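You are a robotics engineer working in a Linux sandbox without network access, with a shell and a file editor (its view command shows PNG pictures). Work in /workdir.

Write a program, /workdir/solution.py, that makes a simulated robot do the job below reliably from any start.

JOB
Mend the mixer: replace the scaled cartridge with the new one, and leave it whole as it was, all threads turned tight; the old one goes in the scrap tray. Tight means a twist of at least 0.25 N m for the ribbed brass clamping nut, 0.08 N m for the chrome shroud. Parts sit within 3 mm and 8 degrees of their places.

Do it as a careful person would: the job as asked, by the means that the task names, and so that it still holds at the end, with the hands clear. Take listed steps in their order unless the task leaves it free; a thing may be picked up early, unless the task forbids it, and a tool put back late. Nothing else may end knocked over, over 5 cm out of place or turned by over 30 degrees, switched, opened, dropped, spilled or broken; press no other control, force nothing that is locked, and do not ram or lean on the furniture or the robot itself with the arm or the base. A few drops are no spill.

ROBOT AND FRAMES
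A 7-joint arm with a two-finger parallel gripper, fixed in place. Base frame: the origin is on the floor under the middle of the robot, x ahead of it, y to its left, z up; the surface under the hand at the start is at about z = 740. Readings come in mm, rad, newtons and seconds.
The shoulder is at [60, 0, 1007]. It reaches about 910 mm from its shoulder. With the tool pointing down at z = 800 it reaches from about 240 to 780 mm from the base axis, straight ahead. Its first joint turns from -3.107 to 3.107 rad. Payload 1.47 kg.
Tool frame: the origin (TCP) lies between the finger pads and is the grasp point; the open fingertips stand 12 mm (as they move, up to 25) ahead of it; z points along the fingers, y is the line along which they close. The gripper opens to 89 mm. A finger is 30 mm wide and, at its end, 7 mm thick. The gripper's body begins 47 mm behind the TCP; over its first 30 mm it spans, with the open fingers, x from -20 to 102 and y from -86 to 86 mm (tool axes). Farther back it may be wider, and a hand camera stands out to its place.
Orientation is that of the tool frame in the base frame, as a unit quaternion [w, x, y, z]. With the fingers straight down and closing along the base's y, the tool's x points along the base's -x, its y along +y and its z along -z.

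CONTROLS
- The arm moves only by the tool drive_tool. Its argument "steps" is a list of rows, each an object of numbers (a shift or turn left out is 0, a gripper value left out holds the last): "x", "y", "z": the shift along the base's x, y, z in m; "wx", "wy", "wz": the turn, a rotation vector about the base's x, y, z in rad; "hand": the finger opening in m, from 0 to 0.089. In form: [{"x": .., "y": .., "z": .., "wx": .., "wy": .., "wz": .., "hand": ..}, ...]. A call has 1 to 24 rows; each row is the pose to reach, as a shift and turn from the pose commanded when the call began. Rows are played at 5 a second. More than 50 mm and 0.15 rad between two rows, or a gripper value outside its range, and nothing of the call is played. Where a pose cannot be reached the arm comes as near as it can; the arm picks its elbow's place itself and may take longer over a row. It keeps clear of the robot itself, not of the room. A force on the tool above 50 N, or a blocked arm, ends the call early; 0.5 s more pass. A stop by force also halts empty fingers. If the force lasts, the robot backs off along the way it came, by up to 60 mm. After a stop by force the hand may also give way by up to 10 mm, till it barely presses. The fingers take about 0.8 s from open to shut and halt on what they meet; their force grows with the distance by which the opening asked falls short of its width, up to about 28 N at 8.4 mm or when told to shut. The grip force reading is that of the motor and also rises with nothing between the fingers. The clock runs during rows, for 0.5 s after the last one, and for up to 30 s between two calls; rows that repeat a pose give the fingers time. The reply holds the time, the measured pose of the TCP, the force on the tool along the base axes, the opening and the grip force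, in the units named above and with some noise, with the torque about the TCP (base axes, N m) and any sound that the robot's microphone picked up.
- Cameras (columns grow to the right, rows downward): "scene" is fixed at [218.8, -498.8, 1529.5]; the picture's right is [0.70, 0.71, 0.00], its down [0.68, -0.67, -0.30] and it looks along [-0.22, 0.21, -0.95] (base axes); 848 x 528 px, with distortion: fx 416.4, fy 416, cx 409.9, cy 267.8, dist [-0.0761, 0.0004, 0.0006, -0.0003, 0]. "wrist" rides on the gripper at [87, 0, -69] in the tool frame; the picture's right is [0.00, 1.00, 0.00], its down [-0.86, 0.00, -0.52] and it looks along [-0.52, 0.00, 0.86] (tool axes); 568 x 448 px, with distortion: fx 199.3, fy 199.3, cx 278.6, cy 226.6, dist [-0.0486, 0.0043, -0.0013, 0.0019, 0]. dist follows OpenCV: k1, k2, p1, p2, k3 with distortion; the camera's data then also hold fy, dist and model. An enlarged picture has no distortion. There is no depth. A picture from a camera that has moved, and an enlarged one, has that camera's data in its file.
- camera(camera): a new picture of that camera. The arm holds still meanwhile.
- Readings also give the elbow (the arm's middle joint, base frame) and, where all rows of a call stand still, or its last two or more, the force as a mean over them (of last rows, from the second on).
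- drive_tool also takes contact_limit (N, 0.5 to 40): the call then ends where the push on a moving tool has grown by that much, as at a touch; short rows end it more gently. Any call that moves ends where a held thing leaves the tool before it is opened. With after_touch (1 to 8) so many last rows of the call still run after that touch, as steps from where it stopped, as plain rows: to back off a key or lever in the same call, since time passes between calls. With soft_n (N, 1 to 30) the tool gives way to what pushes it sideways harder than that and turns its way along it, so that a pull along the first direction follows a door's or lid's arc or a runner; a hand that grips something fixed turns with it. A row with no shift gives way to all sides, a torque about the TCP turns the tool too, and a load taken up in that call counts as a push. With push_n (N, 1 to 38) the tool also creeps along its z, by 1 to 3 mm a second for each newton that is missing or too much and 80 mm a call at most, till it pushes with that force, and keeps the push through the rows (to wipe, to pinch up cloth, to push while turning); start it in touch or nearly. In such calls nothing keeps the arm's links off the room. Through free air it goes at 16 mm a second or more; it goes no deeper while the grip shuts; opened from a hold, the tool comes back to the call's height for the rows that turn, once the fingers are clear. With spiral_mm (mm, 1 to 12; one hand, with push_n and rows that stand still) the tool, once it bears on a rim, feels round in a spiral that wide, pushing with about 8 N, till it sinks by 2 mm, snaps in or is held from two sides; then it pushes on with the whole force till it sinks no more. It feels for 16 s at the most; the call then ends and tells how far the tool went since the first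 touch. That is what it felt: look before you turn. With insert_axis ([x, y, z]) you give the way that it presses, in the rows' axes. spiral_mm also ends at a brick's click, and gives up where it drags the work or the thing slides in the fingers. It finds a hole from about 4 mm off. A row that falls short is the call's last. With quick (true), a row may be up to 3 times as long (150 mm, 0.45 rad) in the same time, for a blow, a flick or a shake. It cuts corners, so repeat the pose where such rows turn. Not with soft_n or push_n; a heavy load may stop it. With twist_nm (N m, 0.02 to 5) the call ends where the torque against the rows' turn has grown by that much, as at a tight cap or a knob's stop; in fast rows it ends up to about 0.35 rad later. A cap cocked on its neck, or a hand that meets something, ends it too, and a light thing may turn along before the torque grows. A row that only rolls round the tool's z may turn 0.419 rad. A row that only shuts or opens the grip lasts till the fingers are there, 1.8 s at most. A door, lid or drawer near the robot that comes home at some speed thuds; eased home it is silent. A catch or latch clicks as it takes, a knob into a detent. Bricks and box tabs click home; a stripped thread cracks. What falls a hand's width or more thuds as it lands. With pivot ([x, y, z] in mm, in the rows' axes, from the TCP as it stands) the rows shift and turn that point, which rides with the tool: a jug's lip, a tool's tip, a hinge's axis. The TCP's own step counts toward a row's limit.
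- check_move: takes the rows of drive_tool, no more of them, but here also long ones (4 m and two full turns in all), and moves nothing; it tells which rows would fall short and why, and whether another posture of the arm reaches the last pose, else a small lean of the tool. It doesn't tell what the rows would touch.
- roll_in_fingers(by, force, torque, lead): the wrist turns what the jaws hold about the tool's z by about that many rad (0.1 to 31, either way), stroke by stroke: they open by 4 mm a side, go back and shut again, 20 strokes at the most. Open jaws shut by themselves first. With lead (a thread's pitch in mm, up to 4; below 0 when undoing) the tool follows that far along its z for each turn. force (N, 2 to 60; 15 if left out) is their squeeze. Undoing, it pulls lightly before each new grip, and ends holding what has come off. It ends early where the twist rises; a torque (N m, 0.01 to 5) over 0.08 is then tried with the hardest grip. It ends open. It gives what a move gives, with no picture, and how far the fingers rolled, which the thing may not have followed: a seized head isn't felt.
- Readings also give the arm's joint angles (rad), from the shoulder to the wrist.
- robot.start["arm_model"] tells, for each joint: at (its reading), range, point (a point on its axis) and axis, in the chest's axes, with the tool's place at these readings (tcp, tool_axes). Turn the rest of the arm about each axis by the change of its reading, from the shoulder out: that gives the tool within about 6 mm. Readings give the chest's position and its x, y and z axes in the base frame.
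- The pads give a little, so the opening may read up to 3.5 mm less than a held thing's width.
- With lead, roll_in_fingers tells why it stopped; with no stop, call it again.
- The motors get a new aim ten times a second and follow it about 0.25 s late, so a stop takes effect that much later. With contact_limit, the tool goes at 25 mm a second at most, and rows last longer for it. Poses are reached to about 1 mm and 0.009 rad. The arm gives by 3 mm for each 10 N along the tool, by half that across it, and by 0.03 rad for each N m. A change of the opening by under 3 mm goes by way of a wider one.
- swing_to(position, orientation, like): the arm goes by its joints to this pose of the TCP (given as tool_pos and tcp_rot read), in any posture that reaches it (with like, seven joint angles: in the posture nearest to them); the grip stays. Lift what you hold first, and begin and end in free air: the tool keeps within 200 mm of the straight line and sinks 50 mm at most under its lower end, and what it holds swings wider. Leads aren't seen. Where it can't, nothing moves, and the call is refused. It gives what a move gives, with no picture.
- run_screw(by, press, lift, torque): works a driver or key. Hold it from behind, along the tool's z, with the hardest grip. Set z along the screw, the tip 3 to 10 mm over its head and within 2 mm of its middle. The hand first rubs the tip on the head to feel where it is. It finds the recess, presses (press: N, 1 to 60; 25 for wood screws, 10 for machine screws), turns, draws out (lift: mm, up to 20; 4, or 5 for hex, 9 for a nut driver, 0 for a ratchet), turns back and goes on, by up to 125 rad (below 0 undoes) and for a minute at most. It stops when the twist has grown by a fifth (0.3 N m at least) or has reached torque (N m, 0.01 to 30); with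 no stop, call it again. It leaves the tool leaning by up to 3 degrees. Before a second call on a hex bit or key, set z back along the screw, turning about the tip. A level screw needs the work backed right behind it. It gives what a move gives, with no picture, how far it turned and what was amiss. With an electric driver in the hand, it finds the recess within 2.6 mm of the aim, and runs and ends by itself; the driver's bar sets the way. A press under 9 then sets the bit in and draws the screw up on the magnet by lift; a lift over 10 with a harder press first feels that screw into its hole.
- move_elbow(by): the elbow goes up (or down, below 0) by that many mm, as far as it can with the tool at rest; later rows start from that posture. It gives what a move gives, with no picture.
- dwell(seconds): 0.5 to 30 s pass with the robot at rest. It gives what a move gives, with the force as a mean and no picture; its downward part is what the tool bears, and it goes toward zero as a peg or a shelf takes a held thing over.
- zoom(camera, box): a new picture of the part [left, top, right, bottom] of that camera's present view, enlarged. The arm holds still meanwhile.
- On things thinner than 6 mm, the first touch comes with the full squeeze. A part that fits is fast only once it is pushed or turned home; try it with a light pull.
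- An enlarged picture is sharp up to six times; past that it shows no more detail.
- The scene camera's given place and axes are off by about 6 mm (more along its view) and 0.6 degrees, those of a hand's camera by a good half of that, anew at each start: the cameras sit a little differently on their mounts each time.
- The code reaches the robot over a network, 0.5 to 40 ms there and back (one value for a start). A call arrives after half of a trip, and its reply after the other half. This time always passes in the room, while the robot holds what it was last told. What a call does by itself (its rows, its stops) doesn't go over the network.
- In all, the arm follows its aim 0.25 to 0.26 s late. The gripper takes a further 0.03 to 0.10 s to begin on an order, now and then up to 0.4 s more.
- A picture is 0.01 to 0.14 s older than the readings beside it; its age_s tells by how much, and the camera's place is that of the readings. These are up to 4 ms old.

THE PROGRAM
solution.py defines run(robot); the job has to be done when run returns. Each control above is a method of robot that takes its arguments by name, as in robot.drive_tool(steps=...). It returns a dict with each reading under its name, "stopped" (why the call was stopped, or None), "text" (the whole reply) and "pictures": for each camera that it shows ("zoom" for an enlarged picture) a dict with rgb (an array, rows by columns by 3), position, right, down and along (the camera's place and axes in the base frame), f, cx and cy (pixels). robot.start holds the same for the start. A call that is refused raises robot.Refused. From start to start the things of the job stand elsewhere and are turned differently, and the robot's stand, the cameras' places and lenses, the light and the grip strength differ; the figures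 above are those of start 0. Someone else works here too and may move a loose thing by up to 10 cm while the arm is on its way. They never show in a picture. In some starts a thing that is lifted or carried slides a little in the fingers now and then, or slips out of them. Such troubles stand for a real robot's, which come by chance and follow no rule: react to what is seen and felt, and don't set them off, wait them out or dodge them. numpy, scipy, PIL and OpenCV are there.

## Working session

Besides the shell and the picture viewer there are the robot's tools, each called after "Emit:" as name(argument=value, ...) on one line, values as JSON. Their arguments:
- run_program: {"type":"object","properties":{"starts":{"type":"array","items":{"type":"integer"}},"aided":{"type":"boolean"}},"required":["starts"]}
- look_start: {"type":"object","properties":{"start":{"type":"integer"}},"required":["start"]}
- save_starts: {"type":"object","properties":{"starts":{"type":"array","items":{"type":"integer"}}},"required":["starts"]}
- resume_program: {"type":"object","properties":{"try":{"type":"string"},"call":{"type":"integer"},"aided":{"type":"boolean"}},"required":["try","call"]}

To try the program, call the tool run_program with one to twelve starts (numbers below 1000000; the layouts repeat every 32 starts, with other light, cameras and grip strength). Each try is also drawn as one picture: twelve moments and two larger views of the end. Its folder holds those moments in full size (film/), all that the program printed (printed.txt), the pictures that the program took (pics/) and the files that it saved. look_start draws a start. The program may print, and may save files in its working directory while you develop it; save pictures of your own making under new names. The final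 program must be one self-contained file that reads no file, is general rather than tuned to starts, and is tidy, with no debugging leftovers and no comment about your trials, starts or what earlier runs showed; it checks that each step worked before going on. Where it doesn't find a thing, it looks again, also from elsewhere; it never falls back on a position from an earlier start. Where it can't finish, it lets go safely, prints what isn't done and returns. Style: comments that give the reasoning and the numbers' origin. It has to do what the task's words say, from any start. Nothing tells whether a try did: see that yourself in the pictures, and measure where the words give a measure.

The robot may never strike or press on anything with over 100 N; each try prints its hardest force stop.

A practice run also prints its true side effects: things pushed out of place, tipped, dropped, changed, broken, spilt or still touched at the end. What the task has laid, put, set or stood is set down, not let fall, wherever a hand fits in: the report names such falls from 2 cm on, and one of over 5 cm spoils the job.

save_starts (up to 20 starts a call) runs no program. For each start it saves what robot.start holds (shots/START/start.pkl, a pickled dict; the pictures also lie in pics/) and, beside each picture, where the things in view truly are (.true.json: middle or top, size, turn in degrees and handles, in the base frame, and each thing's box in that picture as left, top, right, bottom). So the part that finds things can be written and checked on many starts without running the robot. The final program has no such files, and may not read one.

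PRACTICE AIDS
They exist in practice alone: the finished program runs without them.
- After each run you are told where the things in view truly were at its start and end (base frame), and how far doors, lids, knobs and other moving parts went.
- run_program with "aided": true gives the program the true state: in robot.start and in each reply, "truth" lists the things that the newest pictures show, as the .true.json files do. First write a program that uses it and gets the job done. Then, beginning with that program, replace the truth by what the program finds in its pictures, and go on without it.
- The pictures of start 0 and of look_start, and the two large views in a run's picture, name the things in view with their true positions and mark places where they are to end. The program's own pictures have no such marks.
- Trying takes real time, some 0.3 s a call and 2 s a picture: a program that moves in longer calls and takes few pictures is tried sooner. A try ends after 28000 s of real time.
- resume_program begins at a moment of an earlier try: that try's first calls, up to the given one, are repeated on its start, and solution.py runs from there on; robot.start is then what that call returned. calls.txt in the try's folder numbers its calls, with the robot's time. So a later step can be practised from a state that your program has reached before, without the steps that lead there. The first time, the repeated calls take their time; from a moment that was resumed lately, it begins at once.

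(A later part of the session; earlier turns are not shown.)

```bash
cd /workdir && cat src/g_job.py
```

```text
# ---------------------------------------------------------------- the job

PITCH = 1.5
# A stroke rolls the last joint from -STROKE to STROKE or back, short of its ends at 3.05.
STROKE = 2.6
# A part that is caught on an edge stays 10 mm short of its place or more, one on top of its thread 5 at most.
CAUGHT = 7.5
# Tipped any farther, the wrist would come within 30 mm of the table; tipped back, the hand's body would touch it.
STEEPEST, BACKMOST = math.radians(63), math.radians(-25)
# The finger's half width: a tipped finger reaches lower by its corner.
FINGER = 15.0


@dataclasses.dataclass
class Grip:
    """A way to take a part: the fingers come `spread` wide, with `gap` to other things, and close to `width`."""
    cost: float
    tool: Pose
    width: float
    spread: float
    pitch: float
    turns_up: bool
    gap: float = 0.0


class Mender:
    def __init__(self, robot):
        self.arm, self.bench = Arm(robot), Bench()
        self.pilot = Pilot(self.arm, self.bench)
        self.finder = Finder(self.pilot)
        # Tool poses that could not be reached, for something unseen was in the way.
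        self.blocked = []
        # The grip with which the last part was taken.
        self.taken = None

    # -------- taking and setting down

    def holds(self, part):
        """(heading, width, place on the part, how far the fingertips reach past it, whether tipping
        the hand can then turn the part up) for each line along which the fingers can close on it."""
        pose, shape = part.pose, part.shape
        quarter = math.pi / 2
        if part.lying:
            along = bearing(pose.axes[:, 2])
            for k in (0, 2):
                yield along + k * quarter, 35 if shape is CARTRIDGE else part.width, UP * part.waist, 7, k == 0
            # End to end, the pads bear on the upper rim of a hollow part.
            ends = shape.height if shape is LEVER else 2 * shape.middle[2]
            for k in (1, 3):
                yield along + k * quarter, ends, UP * ends / 2, 16 - shape.radius if part.twist else 7, False
        else:
            place = UP * (part.bite if part.upright else shape.height - 8)
            if shape is LEVER:
                # Standing, it is held across the handle; turned over, along it, which lets it tip onto its edge.
                for k in (0, 2) if part.upright else range(4):
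                    yield pose.yaw + k * quarter, part.width, place, 0, part.upright or k % 2 == 1
            else:
                for k in range(-11, 12):
                    yield outward(pose.xy) + k * math.pi / 12, part.width, place, 0, True
        if shape is LEVER:
            # Near its end the handle is 21 wide and 6 thick.
            for k in (0, 2):
                yield pose.yaw + k * quarter, 6 if part.lying else 21, np.array([58, 0, 25.5]), 10, False

    def grips(self, part):
        """Each way to take the part as it rests. One that does not stand is best taken with the camera side
        low, so that tipping the hand turns it by a quarter; failing that, it is just fetched into the open."""
        pose, hub = part.pose, part.lying and part.shape is LEVER
        floor = pose.place(part.shape.cloud)[:, 2].min() + 0.7
        pitches = np.radians(np.arange(round(math.degrees(BACKMOST)), 41, 5))
        for (heading, width, place, past, turns_up), pitch in itertools.product(self.holds(part), pitches):
            ahead = hand_at(pose.xy, 0, heading, pitch).axes[:, 2]
            corner = FINGER * abs(math.sin(pitch))
            # A tipped finger has to keep off the lever's handle, which leaves 17 of the hub free.
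            tips = pose.place(place - UP * 1.2 * corner * (hub and width == part.width)) + past * ahead
            tips[2] = max(tips[2] + corner * (past == 0), floor + corner)
            turns_up = turns_up and (part.upright or pitch < -0.1)
            if not turns_up:
                cost = 3 + abs(pitch)
            elif part.upright:
                cost = 0.7 * (pitch != 0) + abs(pitch) * (7 if part.thin else 1)
                # Only near their lower corner do tipped pads reach down to a thin part.
                tips[:2] += 7 * np.sign(pitch) * part.thin * unit(heading)
            else:
                cost = -pitch if hub else pitch
            tool = hand_at(tips[:2], tips[2], heading, pitch).moved(-tips_ahead(width) * ahead)
            if reachable(tool):
                for play, more in ((16, 0), (8, 1)):
                    yield Grip(cost + more, tool, width, min(width + play, 89), pitch, turns_up)

    def best_grip(self, part, for_seat=False, without=()):
        """The grip that leaves the hand room and, if so wished, lets it go on to the part's seat."""
        bench, best = self.bench, None
        obstacles = bench.obstacles(but=[part, *without])
        if bench.on_mixer(part):
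            obstacles = obstacles[np.linalg.norm(obstacles[:, :2] - bench.mixer.xy, axis=1) > 45]
        for grip in sorted(self.grips(part), key=lambda grip: grip.cost):
            if best and grip.cost > best.cost:
                break
            tool = grip.tool
            approach = [tool.moved(-back * tool.axes[:, 2]) for back in (0, 30, 60)]
            grip.gap = min(hand_gap(pose, grip.spread, obstacles) for pose in approach)
            grip.cost += 0.1 * max(0, 12 - grip.gap) + 1.5 * max(0, 2 * TIGHT - grip.gap)
            grip.cost += 0.02 * abs(roll_of(tool) - self.arm.roll)
            # Where the fingers have met something before, they had better close along another line.
            grip.cost += sum(2 * (tool.axes[:, 1] @ other.axes[:, 1]) ** 2
                             for other in self.blocked if length(tool.origin - other.origin) < 15)
            if for_seat and not reachable(bench.seat(part) @ part.pose.inverse() @ tool):
                grip.cost += 1
            if best is None or grip.cost < best.cost:
                best = grip
        if best is None:
            raise Lost(f"the {part.name} is out of reach")
        return best

    def make_room(self, part):
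        """Sets a loose neighbour aside if it keeps the fingers from the part."""
        bench, grip = self.bench, self.best_grip(part)
        if grip.gap > TIGHT and grip.cost < 5:
            return
        loose = [other for other in bench.parts if other is not part and other.pose and not bench.on_mixer(other)]
        gains = [(grip.cost - self.best_grip(part, without=[other]).cost, other) for other in loose
                 if length(other.pose.xy - part.pose.xy) < 180 and self.best_grip(other).gap > 1]
        gain, other = max(gains, key=lambda gain: gain[0], default=(0, None))
        if gain > 2:
            self.finder.find(other)
            self.pick(other)
            self.lift()
            self.finder.look_in_hand()
            self.park()
            self.finder.find(part)

    def pick(self, part, for_seat=False):
        arm, bench = self.arm, self.bench
        self.taken = grip = self.best_grip(part, for_seat)
        top = max(part.pose.place(part.shape.cloud)[:, 2].max(), STEM_TOP if bench.on_mixer(part) else 0)
        above = self.backed_off(grip.tool, max(top + 8, FREE), grip.spread, along_fingers=True)
        self.pilot.go(above, grip.spread)
        arm.settle(above, 2)
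        if arm.feel(grip.tool.origin - arm.tool.origin, 5):
            self.blocked.append(grip.tool)
            arm.feel(above.origin - arm.tool.origin, 15)
            raise Trouble(f"the fingers met something on their way to the {part.name}")
        arm.settle(grip.tool)
        self.close(grip.width, part)
        bench.held, bench.grip, bench.held_width = part, arm.tool.inverse() @ part.pose, grip.width

    def backed_off(self, tool, level, opening, along_fingers=False):
        """The pose above `tool` at which hand and load are at `level`; a far one is drawn in along the fingers."""
        above = self.pilot.raised(tool, level, opening)
        if along_fingers or stretch(above) > 0:
            above = tool.moved(tool.axes[:, 2] * (above.z - tool.z) / tool.axes[2, 2])
        return within_reach(above)

    def close(self, width, part):
        self.arm.rest(2, 0)
        self.check_width(width, part)

    def check_width(self, width, part):
        """Pads and ribs make the reading differ by about 1 mm; anything else in the fingers differs more."""
        if abs(self.arm.opening - width) > 2.5:
            raise Trouble(f"the fingers do not hold the {part.name}")

    def rise(self, level):
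        """Straight up till hand and load are at `level`, without tearing at anything."""
        above = self.backed_off(self.arm.tool, level, self.arm.opening)
        if self.arm.feel(above.origin - self.arm.tool.origin, 15):
            raise Trouble("something holds the hand down")

    def lift(self):
        bench = self.bench
        bench.held.pose = self.arm.tool @ bench.grip
        on_mixer = bench.on_mixer(bench.held)
        for shift in [] if on_mixer else self.pilot.way_out(FREE):
            self.arm.feel(shift, 8)
        self.rise(HOVER if on_mixer else FREE)
        self.check_width(bench.held_width, bench.held)

    def release(self):
        """Opens, notes where the part was left, and takes the hand up and away from it."""
        arm, bench = self.arm, self.bench
        part = bench.held
        part.pose, bench.held = arm.tool @ bench.grip, None
        arm.rest(2, min(arm.opening + 14, 89))
        if arm.tool.tilt > 0.8:
            arm.shift(-35 * arm.tool.axes[:, 2], step=8)
        top = part.pose.place(part.shape.cloud)[:, 2].max()
        level = max(top + 10, HOVER if bench.on_mixer(part) else FREE)
        arm.move(self.backed_off(arm.tool, level, arm.opening), step=25)

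    def landing(self, xy, floor, heading, pitch):
        """The tool pose that has the held part's middle over xy and brings it, or a finger, down on `floor`."""
        bench = self.bench
        tool = hand_at(xy, 0, heading, pitch)
        middle = (tool @ bench.grip).place(bench.held.shape.middle)
        return tool.moved(at(xy - middle[:2], floor - bench.lowest(tool, self.arm.opening)))

    def set_down(self, tool):
        """Lowers the held part till it is felt to stand, and lets go."""
        arm = self.arm
        self.pilot.go(self.backed_off(tool, FREE, arm.opening))
        self.check_width(self.bench.held_width, self.bench.held)
        # A part that has slid in the fingers touches up to 12 mm early; anything higher is an obstacle.
        if arm.feel(tool.lifted(12).origin - arm.tool.origin, 4) or not arm.feel(-22 * UP, 2.5, step=2):
            # The jolt of a part that slips out may feel like a touch.
            self.check_width(self.bench.held_width, self.bench.held)
            self.blocked.append(tool)
            raise Trouble(f"the {self.bench.held.name} did not touch down where it should")
        self.release()

    def lean_of_load(self):
        """By how much the hand must tip to have the held part stand upright."""
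        axis = self.bench.grip.axes[:, 2]
        return wrap(math.atan2(axis[0], -axis[2]) - 2) + 2

    def park(self):
        """Sets the held part down on free table near the mixer, as nearly upright as the hand can tip.
        What lacks up to 23 degrees falls into place; one that is upside down gets there in two goes."""
        bench = self.bench
        pitch, stands = self.lean_of_load(), True
        while pitch > STEEPEST + 0.4:
            pitch, stands = pitch - math.pi / 2, False
        pitch = min(max(pitch, BACKMOST), STEEPEST)
        turns = [0] if abs(pitch) > 0.2 else [-math.pi / 2, math.pi / 2]
        if not self.taken.turns_up:
            # It is laid down as it lay, at a slant to the arm, from where it can be taken from either end.
            pitch, stands, turns = self.taken.pitch, False, [-0.8, 0.8]
        obstacles = bench.obstacles()
        tree = cKDTree(obstacles[obstacles[:, 2] < FREE, :2])
        # Parts stay 70 clear of the table's front edge.
        spots = bench.table.place(grid([480, 160, 0], 20) - [0, 110, 0])[:, :2]
        choices = []
        for xy in spots:
            # Up to 590 the hand can come back to the part, even tipped back for another go.
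            if not 350 < length(xy - SHOULDER) < 590:
                continue
            if tree.query(xy)[0] < 45 or any(length(xy - other.xy) < 80 for other in self.blocked):
                continue
            for turn in turns:
                tool = self.landing(xy, TABLE, outward(xy) + turn, pitch)
                # 55 round it lets the fingers back in from any side; for another go the hand's body needs room too.
                gap = tree.query((tool @ bench.grip).place(bench.held.shape.cloud)[:, :2])[0].min()
                lack = max(0, (55 if stands else 130) - gap)
                lack += 2 * max(0, 20 - hand_gap(tool, self.arm.opening + 14, obstacles))
                cost = 20 * lack + abs(length(xy - bench.mixer.xy) - 150) + 5 * abs(roll_of(tool) - self.arm.roll)
                if reachable(tool):
                    choices.append((cost, tool))
        if not choices:
            raise Trouble("there is no free place on the table")
        self.set_down(min(choices, key=lambda choice: choice[0])[1])

    # -------- threads

    def turn(self, angle, step=0.4, rise=0.0, **options):
        """Rolls about the mixer's axis, above 0 undoing, and follows the thread's pitch."""
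        count = math.ceil(abs(angle) / step)
        angles = [angle * min(k / count, 1) for k in range(1, count + 1 + Arm.LINGER)]
        self.arm.play([(UP * (rise + PITCH * a / (2 * math.pi)), UP * a) for a in angles], **options)

    def regrip(self, part, roll):
        """Opens, rolls the last joint to `roll` and grips again, square on the axis."""
        arm, bench = self.arm, self.bench
        bench.held, part.pose = None, bench.seat(part)
        place = part.pose.place(UP * (part.bite + tips_ahead(part.width)))
        # A row may roll by 0.419 if it shifts by no more than 2 mm.
        count = math.ceil(max(abs(arm.roll - roll) / 0.4, length(place - arm.tool.origin) / 2)) + 1
        shares = np.minimum(np.arange(count + 1 + Arm.LINGER) / count, 1)
        arm.play([(t * (place - arm.tool.origin), t * UP * (arm.roll - roll)) for t in shares], part.width + 12)
        arm.settle(hand_at(place, place[2], arm.tool.yaw))
        self.close(part.width, part)
        bench.held, bench.grip = part, arm.tool.inverse() @ part.pose

    def unscrew(self, part):
        """The shroud has 1.5 turns of thread and the nut 3, and a stroke makes 0.8."""
        arm = self.arm
        part.tightened = False
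        for _ in range(8):
            # 1.2 mm of stretch is a pull of 3 N, which lifts the part off the end of its thread.
            self.turn(max(arm.roll + STROKE, 0.1), rise=1.2)
            # On its thread it does not give at all. Where it binds at the thread's end, it takes a harder pull.
            height = arm.tool.z
            arm.feel(8 * UP, 4 if abs(arm.twist) < 0.25 else 12, step=1)
            if not arm.stopped or arm.tool.z > height + 2.5:
                return
            self.regrip(part, STROKE)
        raise Trouble(f"the {part.name} does not come off its thread")

    def screw_down(self, part):
        for _ in range(9):
            self.regrip(part, -STROKE)
            # It is pressed on by 1 mm, 3 N. In rows of 0.15 the turn ends 10 degrees after
            # the twist has risen, which both threads bear.
            for press in (1.0, 0.0):
                self.turn(0.1 - STROKE, step=0.15, rise=-press, twist_nm=0.5 * part.twist)
                if self.arm.stopped:
                    if self.tighten(part):
                        return
                    break
        raise Trouble(f"the {part.name} does not get tight")

    def tighten(self, part):
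        """Turns on by 2 degrees at a time till the thread has borne the twist in two readings, or half as much
        again in one: they rise and fall as the pads slip over the ribs. For a weak grip 0.85 of the aim will do,
        which is still over what the job asks."""
        twists = [0.0]
        for count in range(18):
            self.turn(-0.035)
            twists = sorted(twists + [self.arm.twist])
            if max(twists[-2], twists[-1] / 1.5) > part.twist * (1 if count < 12 else 0.85):
                part.tightened = True
                break
        return part.tightened

    # -------- onto and off the mixer

    def on_thread(self, part):
        return part.twist > 0 and self.bench.on_mixer(part) and part.pose.z < part.seat + CAUGHT

    def draw_off(self, part):
        self.pick(part)
        if self.on_thread(part):
            self.unscrew(part)
        self.lift()

    def insert(self):
        """Lowers the held part into its place, or onto the top of its thread."""
        arm, bench = self.arm, self.bench
        part = bench.held
        seat = bench.seat(part)
        if part.key is None:
            # A round part keeps the turn it had, unless the last joint cannot give it.
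            seat = seat if reachable(seat @ bench.grip.inverse()) else seat @ Pose.upright([0, 0], 0, math.pi)

        def holding(z, shift=STILL, turn=0.0):
            return Pose.upright(seat.xy + shift[:2], z, seat.yaw + turn) @ bench.grip.inverse()

        def short():
            return (arm.tool @ bench.grip).z - part.seat

        # The fits have under 1 mm of play. The spiral's 8 N would tip a thin ring
        # in the fingers, so that is tried a little to each side instead.
        for attempt, turn in enumerate((0.0, 0.05, -0.05, 0.0, 0.1, -0.1)):
            shift = at(unit(2.4 * attempt), 0) * 0.8 * (part.thin and attempt > 0)
            turn *= part.key is not None
            self.pilot.go(holding(HOVER))
            self.finder.look_in_hand()
            if not bench.held_square:
                raise Trouble(f"the {part.name} has turned in the fingers")
            arm.settle(holding(HOVER, shift, turn), 0.5)
            touched = arm.feel(holding(part.entry, shift, turn).origin - arm.tool.origin, 3)
            arm.settle(holding(part.seat + short() + 2 * touched, shift, turn), 0.35)
            if not arm.feel(-8 * UP, 3, step=1):
                arm.feel(-(short() + 4) * UP, 3, step=2.5)
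            # The spiral's time may run out while a long part is still sliding down.
            was_short = math.inf
            while CAUGHT < short() < was_short - 15 and not part.thin:
                was_short = short()
                arm.rest(3, push_n=10, spiral_mm=3)
            if short() < CAUGHT:
                break
            self.lift()
        else:
            raise Trouble(f"the {part.name} does not go on")
        if part.key is not None:
            # Cartridge and lever are a push fit.
            arm.rest(3, push_n=15)
        part.pose = arm.tool @ bench.grip

    def in_place(self, part):
        """Within 2.5 mm and 7 degrees, where the job allows 3 and 8; and tight if it has a thread."""
        off = self.bench.seat(part).inverse() @ part.pose
        turn = 0.0 if part.key is None else abs(off.yaw)
        return length(off.origin) < 2.5 and max(off.tilt, turn) < 0.122 and (part.tightened or not part.twist)

    # -------- the steps; each call does what is due as things stand, and tells whether the step is done

    def take_off(self, part, fresh):
        if not fresh:
            self.finder.find(part)
        if self.bench.on_mixer(part) or self.bench.in_tray(part):
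            self.draw_off(part)
            self.finder.look_in_hand()
            self.park()
        return True

    def scrap(self, part, fresh):
        bench = self.bench
        if not (fresh and bench.on_mixer(part)):
            self.finder.find(part)
            self.finder.find_tray()
            if bench.in_tray(part):
                return True
            self.make_room(part)
        self.draw_off(part)
        self.finder.find_tray()
        self.finder.look_in_hand()
        obstacles = bench.obstacles()
        # It need not stand, so the hand may tip as far as a distant tray needs it.
        xy = bench.tray.xy
        tools = [(pitch, self.landing(xy, TRAY_FLOOR, outward(xy) + turn, self.taken.pitch + pitch))
                 for turn in np.arange(-5, 6) * math.pi / 6 for pitch in np.radians(np.arange(0, 46, 5))]
        choices = [(pitch + max(0, 12 - hand_gap(tool, self.arm.opening + 14, obstacles))
                    + 0.02 * abs(roll_of(tool) - self.arm.roll), tool) for pitch, tool in tools if reachable(tool)]
        if not choices:
            raise Lost("the scrap tray is out of reach")
        self.set_down(min(choices, key=lambda choice: choice[0])[1])
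        return False

    def put_on(self, part, fresh):
        bench = self.bench
        self.finder.find(part)
        if self.in_place(part):
            return True
        if not bench.on_mixer(part):
            self.make_room(part)
            self.pick(part, for_seat=True)
            self.lift()
        elif self.on_thread(part) and not part.tightened:
            self.pick(part)
            self.screw_down(part)
            self.release()
            return False
        else:
            self.draw_off(part)
        at_seat = bench.seat(part) @ bench.grip.inverse()
        if not (self.taken.turns_up and bench.held_square and (part.key is None or reachable(at_seat))):
            self.finder.look_in_hand()
            self.park()
            return False
        self.insert()
        if part.twist:
            self.screw_down(part)
        self.release()
        return False

    def still_holds(self):
        """Whether there is still something in the fingers; notes where the part is, or was last."""
        arm, bench = self.arm, self.bench
        if bench.held:
            bench.held.pose = arm.tool @ bench.grip
            # What has fallen needs a moment to come to rest, and the fingers to shut on nothing.
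            with contextlib.suppress(Trouble):
                arm.rest(8, 0)
            bench.held, bench.held_width = bench.held if arm.opening > 3 else None, arm.opening
        return bench.held is not None

    def free_hand(self):
        """After a trouble: sets down what is still held, at worst right below, and takes the hand up."""
        arm, bench = self.arm, self.bench
        with contextlib.suppress(Trouble):
            if self.still_holds():
                self.lift()
                self.park()
        with contextlib.suppress(Trouble):
            if self.still_holds():
                arm.feel(UP * (TABLE - 5 - bench.lowest(arm.tool, arm.opening)), 3)
                bench.held.pose = arm.tool @ bench.grip
        bench.held = None
        with contextlib.suppress(Trouble):
            arm.rest(2, min(arm.opening + 14, 89))
            self.rise(HOVER if bench.mixer and length(arm.tool.xy - bench.mixer.xy) < 60 else FREE)

    def see_through(self, step, part):
        """Standing a fallen part up takes up to three goes, so fourteen leave room for several troubles."""
        for attempt in range(14):
            try:
                if step(part, attempt == 0):
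                    return
            except Lost:
                raise
            except Trouble as trouble:
                print(f"{part.name}: {trouble}")
                self.free_hand()
        raise Trouble("it did not work in fourteen goes")

    def mend(self):
        bench = self.bench
        steps = [(f"take off the {part.name}", self.take_off, part) for part in bench.cover]
        steps.append((f"put the {bench.old.name} in the scrap tray", self.scrap, bench.old))
        steps += [(f"fit the {part.name}", self.put_on, part) for part in [bench.new] + bench.cover[::-1]]
        steps.append((f"check that the {bench.old.name} is in the tray", self.scrap, bench.old))
        try:
            self.finder.survey()
            while steps:
                self.see_through(*steps[0][1:])
                steps.pop(0)
            clear = bench.mixer.xy - 150 * unit(outward(bench.mixer.xy))
            self.pilot.go(self.pilot.lookout(clear, 1000, self.arm.tool.yaw), 89)
            print("The mixer is mended.")
        except Exception as trouble:
            # Whatever has gone wrong, nothing is to be left in the fingers.
            self.free_hand()
            left = [step[0] for step in steps] + ["take the hand well clear"]
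            print(f"Stopped: {trouble}. Not done: {'; '.join(left)}.")


def run(robot):
    Mender(robot).mend()
```

Emit:
run_program(starts=[248,249,250,251,252,253,254,255])

```text
start 248: the program ran to its end; ended at 944 s after 448 calls; force stops 0; side effects: none; picture: runs/041_start248/film.png
truly, at the start (base frame, mm): new cartridge middle [427.0, 309.0, 776.0], turned -36.0 degrees; chrome mixer lever middle [615.0, 380.0, 891.0], turned -90.0 degrees; chrome shroud middle [615.0, 350.0, 847.0], turned -90.0 degrees; scrap top [607.0, 68.0, 744.0], turned -101.0 degrees; scrap tray middle [607.0, 68.0, 757.0], turned -101.0 degrees
truly, at the end (base frame, mm): chrome mixer lever middle [614.0, 379.0, 891.0], turned -89.0 degrees; chrome shroud middle [615.0, 350.0, 847.0], turned 70.0 degrees; scaled cartridge middle [606.0, 69.0, 780.0], turned 156.0 degrees; scrap top [607.0, 68.0, 744.0], turned -101.0 degrees; scrap tray middle [607.0, 68.0, 757.0], turned -101.0 degrees
The mixer is mended.

start 249: the program ran to its end; ended at 1379 s after 542 calls; force stops 0; side effects: none; picture: runs/041_start249/film.png
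truly, at the start (base frame, mm): new cartridge middle [676.0, 114.0, 776.0], turned -87.0 degrees; chrome mixer lever middle [665.0, 279.0, 891.0], turned -90.0 degrees; chrome shroud middle [665.0, 250.0, 847.0], turned -90.0 degrees; scrap top [644.0, -15.0, 744.0], turned 24.0 degrees; scrap tray middle [644.0, -15.0, 757.0], turned 24.0 degrees
truly, at the end (base frame, mm): chrome mixer lever middle [666.0, 279.0, 891.0], turned -90.0 degrees; chrome shroud middle [665.0, 250.0, 847.0], turned -99.0 degrees; scaled cartridge middle [646.0, -16.0, 780.0], turned 155.0 degrees; scrap top [644.0, -15.0, 744.0], turned 24.0 degrees; scrap tray middle [644.0, -15.0, 757.0], turned 24.0 degrees
lever: the part slipped out of the fingers
The mixer is mended.

start 250: the program ran to its end; ended at 896 s after 398 calls; force stops 0; side effects: none; picture: runs/041_start250/film.png
truly, at the start (base frame, mm): new cartridge middle [719.0, 416.0, 776.0], turned 101.0 degrees; chrome mixer lever middle [565.0, 429.0, 891.0], turned -90.0 degrees; chrome shroud middle [565.0, 400.0, 847.0], turned -90.0 degrees; scrap top [510.0, 184.0, 744.0], turned 72.0 degrees; scrap tray middle [510.0, 184.0, 757.0], turned 72.0 degrees
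truly, at the end (base frame, mm): chrome mixer lever middle [565.0, 430.0, 891.0], turned -89.0 degrees; chrome shroud middle [565.0, 400.0, 847.0], turned 70.0 degrees; scaled cartridge middle [509.0, 184.0, 780.0], turned -166.0 degrees; scrap top [510.0, 184.0, 744.0], turned 72.0 degrees; scrap tray middle [510.0, 184.0, 757.0], turned 72.0 degrees
slip washer: the part slipped out of the fingers
The mixer is mended.

start 251: the program ran to its end; ended at 904 s after 403 calls; force stops 0; side effects: none; picture: runs/041_start251/film.png
truly, at the start (base frame, mm): new cartridge middle [509.0, 307.0, 776.0], turned -131.0 degrees; chrome mixer lever middle [615.0, 330.0, 891.0], turned -90.0 degrees; chrome shroud middle [615.0, 300.0, 847.0], turned -90.0 degrees; scrap top [704.0, 153.0, 744.0], turned 179.0 degrees
truly, at the end (base frame, mm): chrome mixer lever middle [615.0, 329.0, 891.0], turned -91.0 degrees; chrome shroud middle [615.0, 300.0, 847.0], turned 84.0 degrees; scaled cartridge middle [702.0, 152.0, 780.0], turned -14.0 degrees; scrap top [704.0, 153.0, 744.0], turned 179.0 degrees; scrap tray middle [704.0, 153.0, 757.0], turned 179.0 degrees
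The mixer is mended.

start 252: the program ran to its end; ended at 865 s after 386 calls; force stops 0; side effects: none; picture: runs/041_start252/film.png
truly, at the start (base frame, mm): new cartridge middle [374.0, -403.0, 776.0], turned 13.0 degrees; chrome mixer lever middle [479.0, -565.0, 891.0], turned -180.0 degrees; chrome shroud middle [450.0, -565.0, 847.0], turned 180.0 degrees; scrap top [251.0, -634.0, 744.0], turned 2.0 degrees; scrap tray middle [251.0, -634.0, 757.0], turned 2.0 degrees
truly, at the end (base frame, mm): chrome mixer lever middle [479.0, -565.0, 891.0], turned -180.0 degrees; chrome shroud middle [450.0, -565.0, 847.0], turned -19.0 degrees; scaled cartridge middle [248.0, -637.0, 780.0], turned -108.0 degrees; scrap top [251.0, -634.0, 744.0], turned 2.0 degrees; scrap tray middle [251.0, -634.0, 757.0], turned 2.0 degrees
The mixer is mended.

start 253: the program ran to its end; ended at 843 s after 369 calls; force stops 0; side effects: none; picture: runs/041_start253/film.png
truly, at the start (base frame, mm): new cartridge middle [435.0, 211.0, 776.0], turned -111.0 degrees; chrome mixer lever middle [565.0, 479.0, 891.0], turned -90.0 degrees; chrome shroud middle [565.0, 450.0, 847.0], turned -90.0 degrees; scrap top [705.0, 185.0, 744.0], turned -131.0 degrees
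truly, at the end (base frame, mm): chrome mixer lever middle [566.0, 480.0, 891.0], turned -91.0 degrees; chrome shroud middle [565.0, 450.0, 847.0], turned 71.0 degrees; scaled cartridge middle [703.0, 184.0, 780.0], turned -26.0 degrees; scrap top [705.0, 185.0, 744.0], turned -131.0 degrees; scrap tray middle [705.0, 185.0, 757.0], turned -131.0 degrees
The mixer is mended.

start 254: the program ran to its end; ended at 889 s after 400 calls; force stops 0; side effects: none; picture: runs/041_start254/film.png
truly, at the start (base frame, mm): new cartridge middle [475.0, 202.0, 776.0], turned -167.0 degrees; chrome mixer lever middle [565.0, 429.0, 891.0], turned -90.0 degrees; chrome shroud middle [565.0, 400.0, 847.0], turned -90.0 degrees; scrap top [645.0, 138.0, 744.0], turned -57.0 degrees
truly, at the end (base frame, mm): chrome mixer lever middle [565.0, 430.0, 891.0], turned -91.0 degrees; chrome shroud middle [565.0, 400.0, 847.0], turned 71.0 degrees; scaled cartridge middle [649.0, 139.0, 780.0], turned 150.0 degrees; scrap top [645.0, 138.0, 744.0], turned -57.0 degrees; scrap tray middle [645.0, 138.0, 757.0], turned -57.0 degrees
lever: the part slipped out of the fingers
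The mixer is mended.

start 255: the program ran to its end; ended at 842 s after 376 calls; force stops 0; side effects: none; picture: runs/041_start255/film.png
truly, at the start (base frame, mm): new cartridge middle [555.0, 195.0, 776.0], turned -90.0 degrees; chrome mixer lever middle [565.0, 329.0, 891.0], turned -90.0 degrees; chrome shroud middle [565.0, 300.0, 847.0], turned -90.0 degrees; scrap top [661.0, 5.0, 744.0], turned -86.0 degrees
truly, at the end (base frame, mm): chrome mixer lever middle [566.0, 330.0, 891.0], turned -90.0 degrees; chrome shroud middle [565.0, 300.0, 847.0], turned 71.0 degrees; scaled cartridge middle [662.0, 3.0, 780.0], turned -30.0 degrees; scrap top [661.0, 5.0, 744.0], turned -86.0 degrees; scrap tray middle [661.0, 5.0, 757.0], turned -86.0 degrees
The mixer is mended.
```

```bash
cd /workdir; md5sum solution.py runs/041_start255/solution.py runs/039_start224/solution.py; for d in runs/039_* runs/040_* runs/041_*; do grep -v "The mixer is mended" $d/printed.txt | sed "s|^|$d: |"; done; grep -l "The mixer is mended" runs/039_*/printed.txt runs/040_*/printed.txt runs/041_*/printed.txt | wc -l; grep -n "open(\|truth\|pickle\|imwrite\|np.load\|np.save" solution.py; grep -n "^import\|^from" solution.py; grep -n -i "trial\|start [0-9]\|earlier run\|debug" solution.py
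```

```text
22d90fc29b9c50b16e12e59b802aeff1  solution.py
22d90fc29b9c50b16e12e59b802aeff1  runs/041_start255/solution.py
22d90fc29b9c50b16e12e59b802aeff1  runs/039_start224/solution.py
runs/039_start227: lever: the part slipped out of the fingers
runs/039_start228: slip washer: the part slipped out of the fingers
runs/039_start229: lever: the fingers do not hold the lever
runs/039_start231: lever: the fingers do not hold the lever
runs/039_start233: slip washer: the part slipped out of the fingers
runs/039_start233: clamping nut: the fingers met something on their way to the clamping nut
runs/040_start242: lever: the part slipped out of the fingers
runs/041_start249: lever: the part slipped out of the fingers
runs/041_start250: slip washer: the part slipped out of the fingers
runs/041_start254: lever: the part slipped out of the fingers
32
7:import contextlib
8:import dataclasses
9:import itertools
10:import math
12:import cv2
13:import numpy as np
14:from scipy import ndimage, optimize
15:from scipy.spatial import cKDTree
16:from scipy.spatial.transform import Rotation
```

View /workdir/runs/041_start249/film.png

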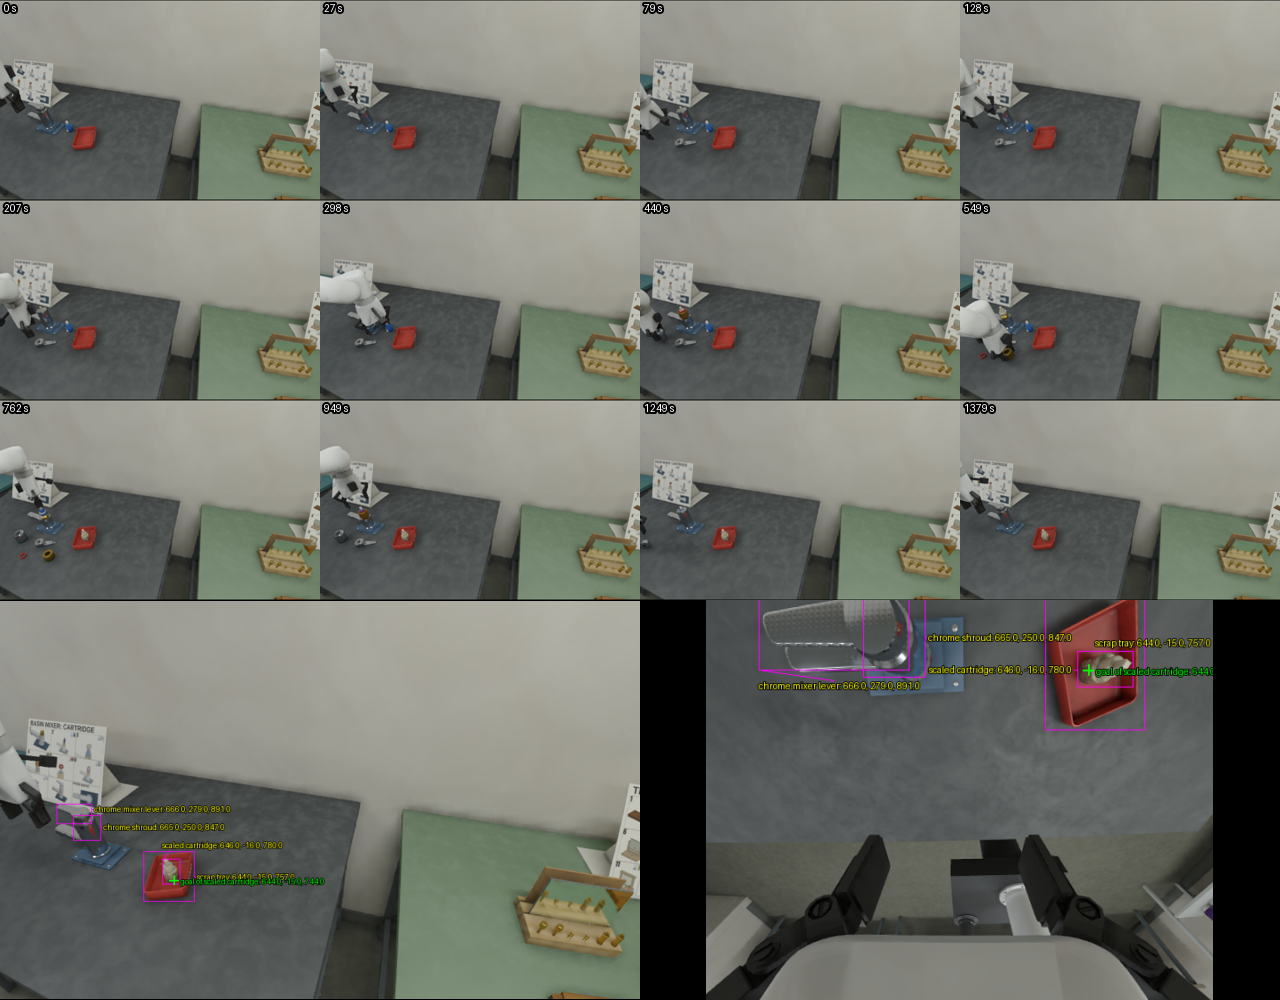

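View /workdir/runs/041_start250/film.png

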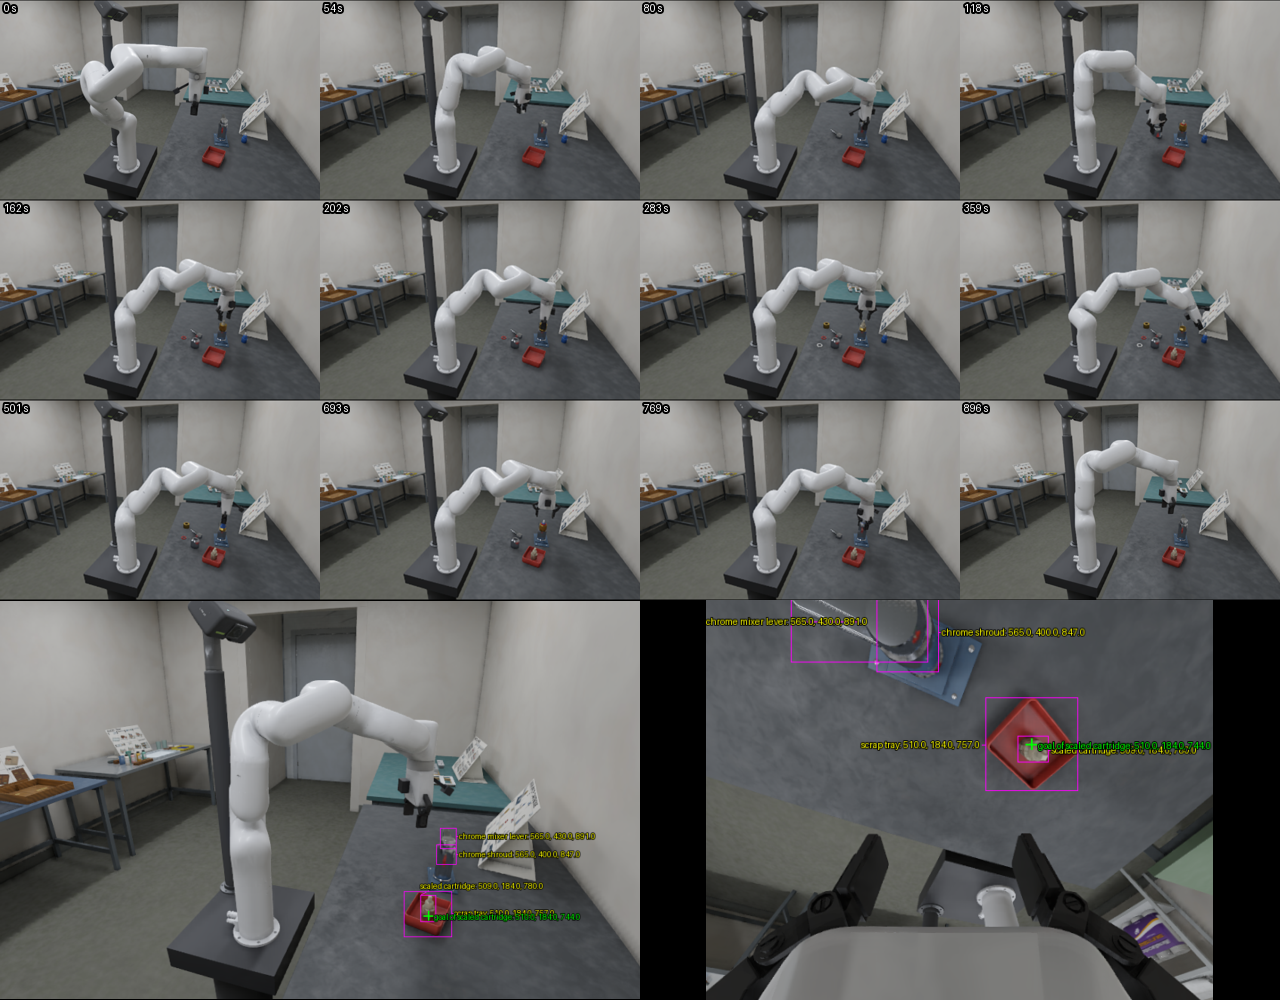

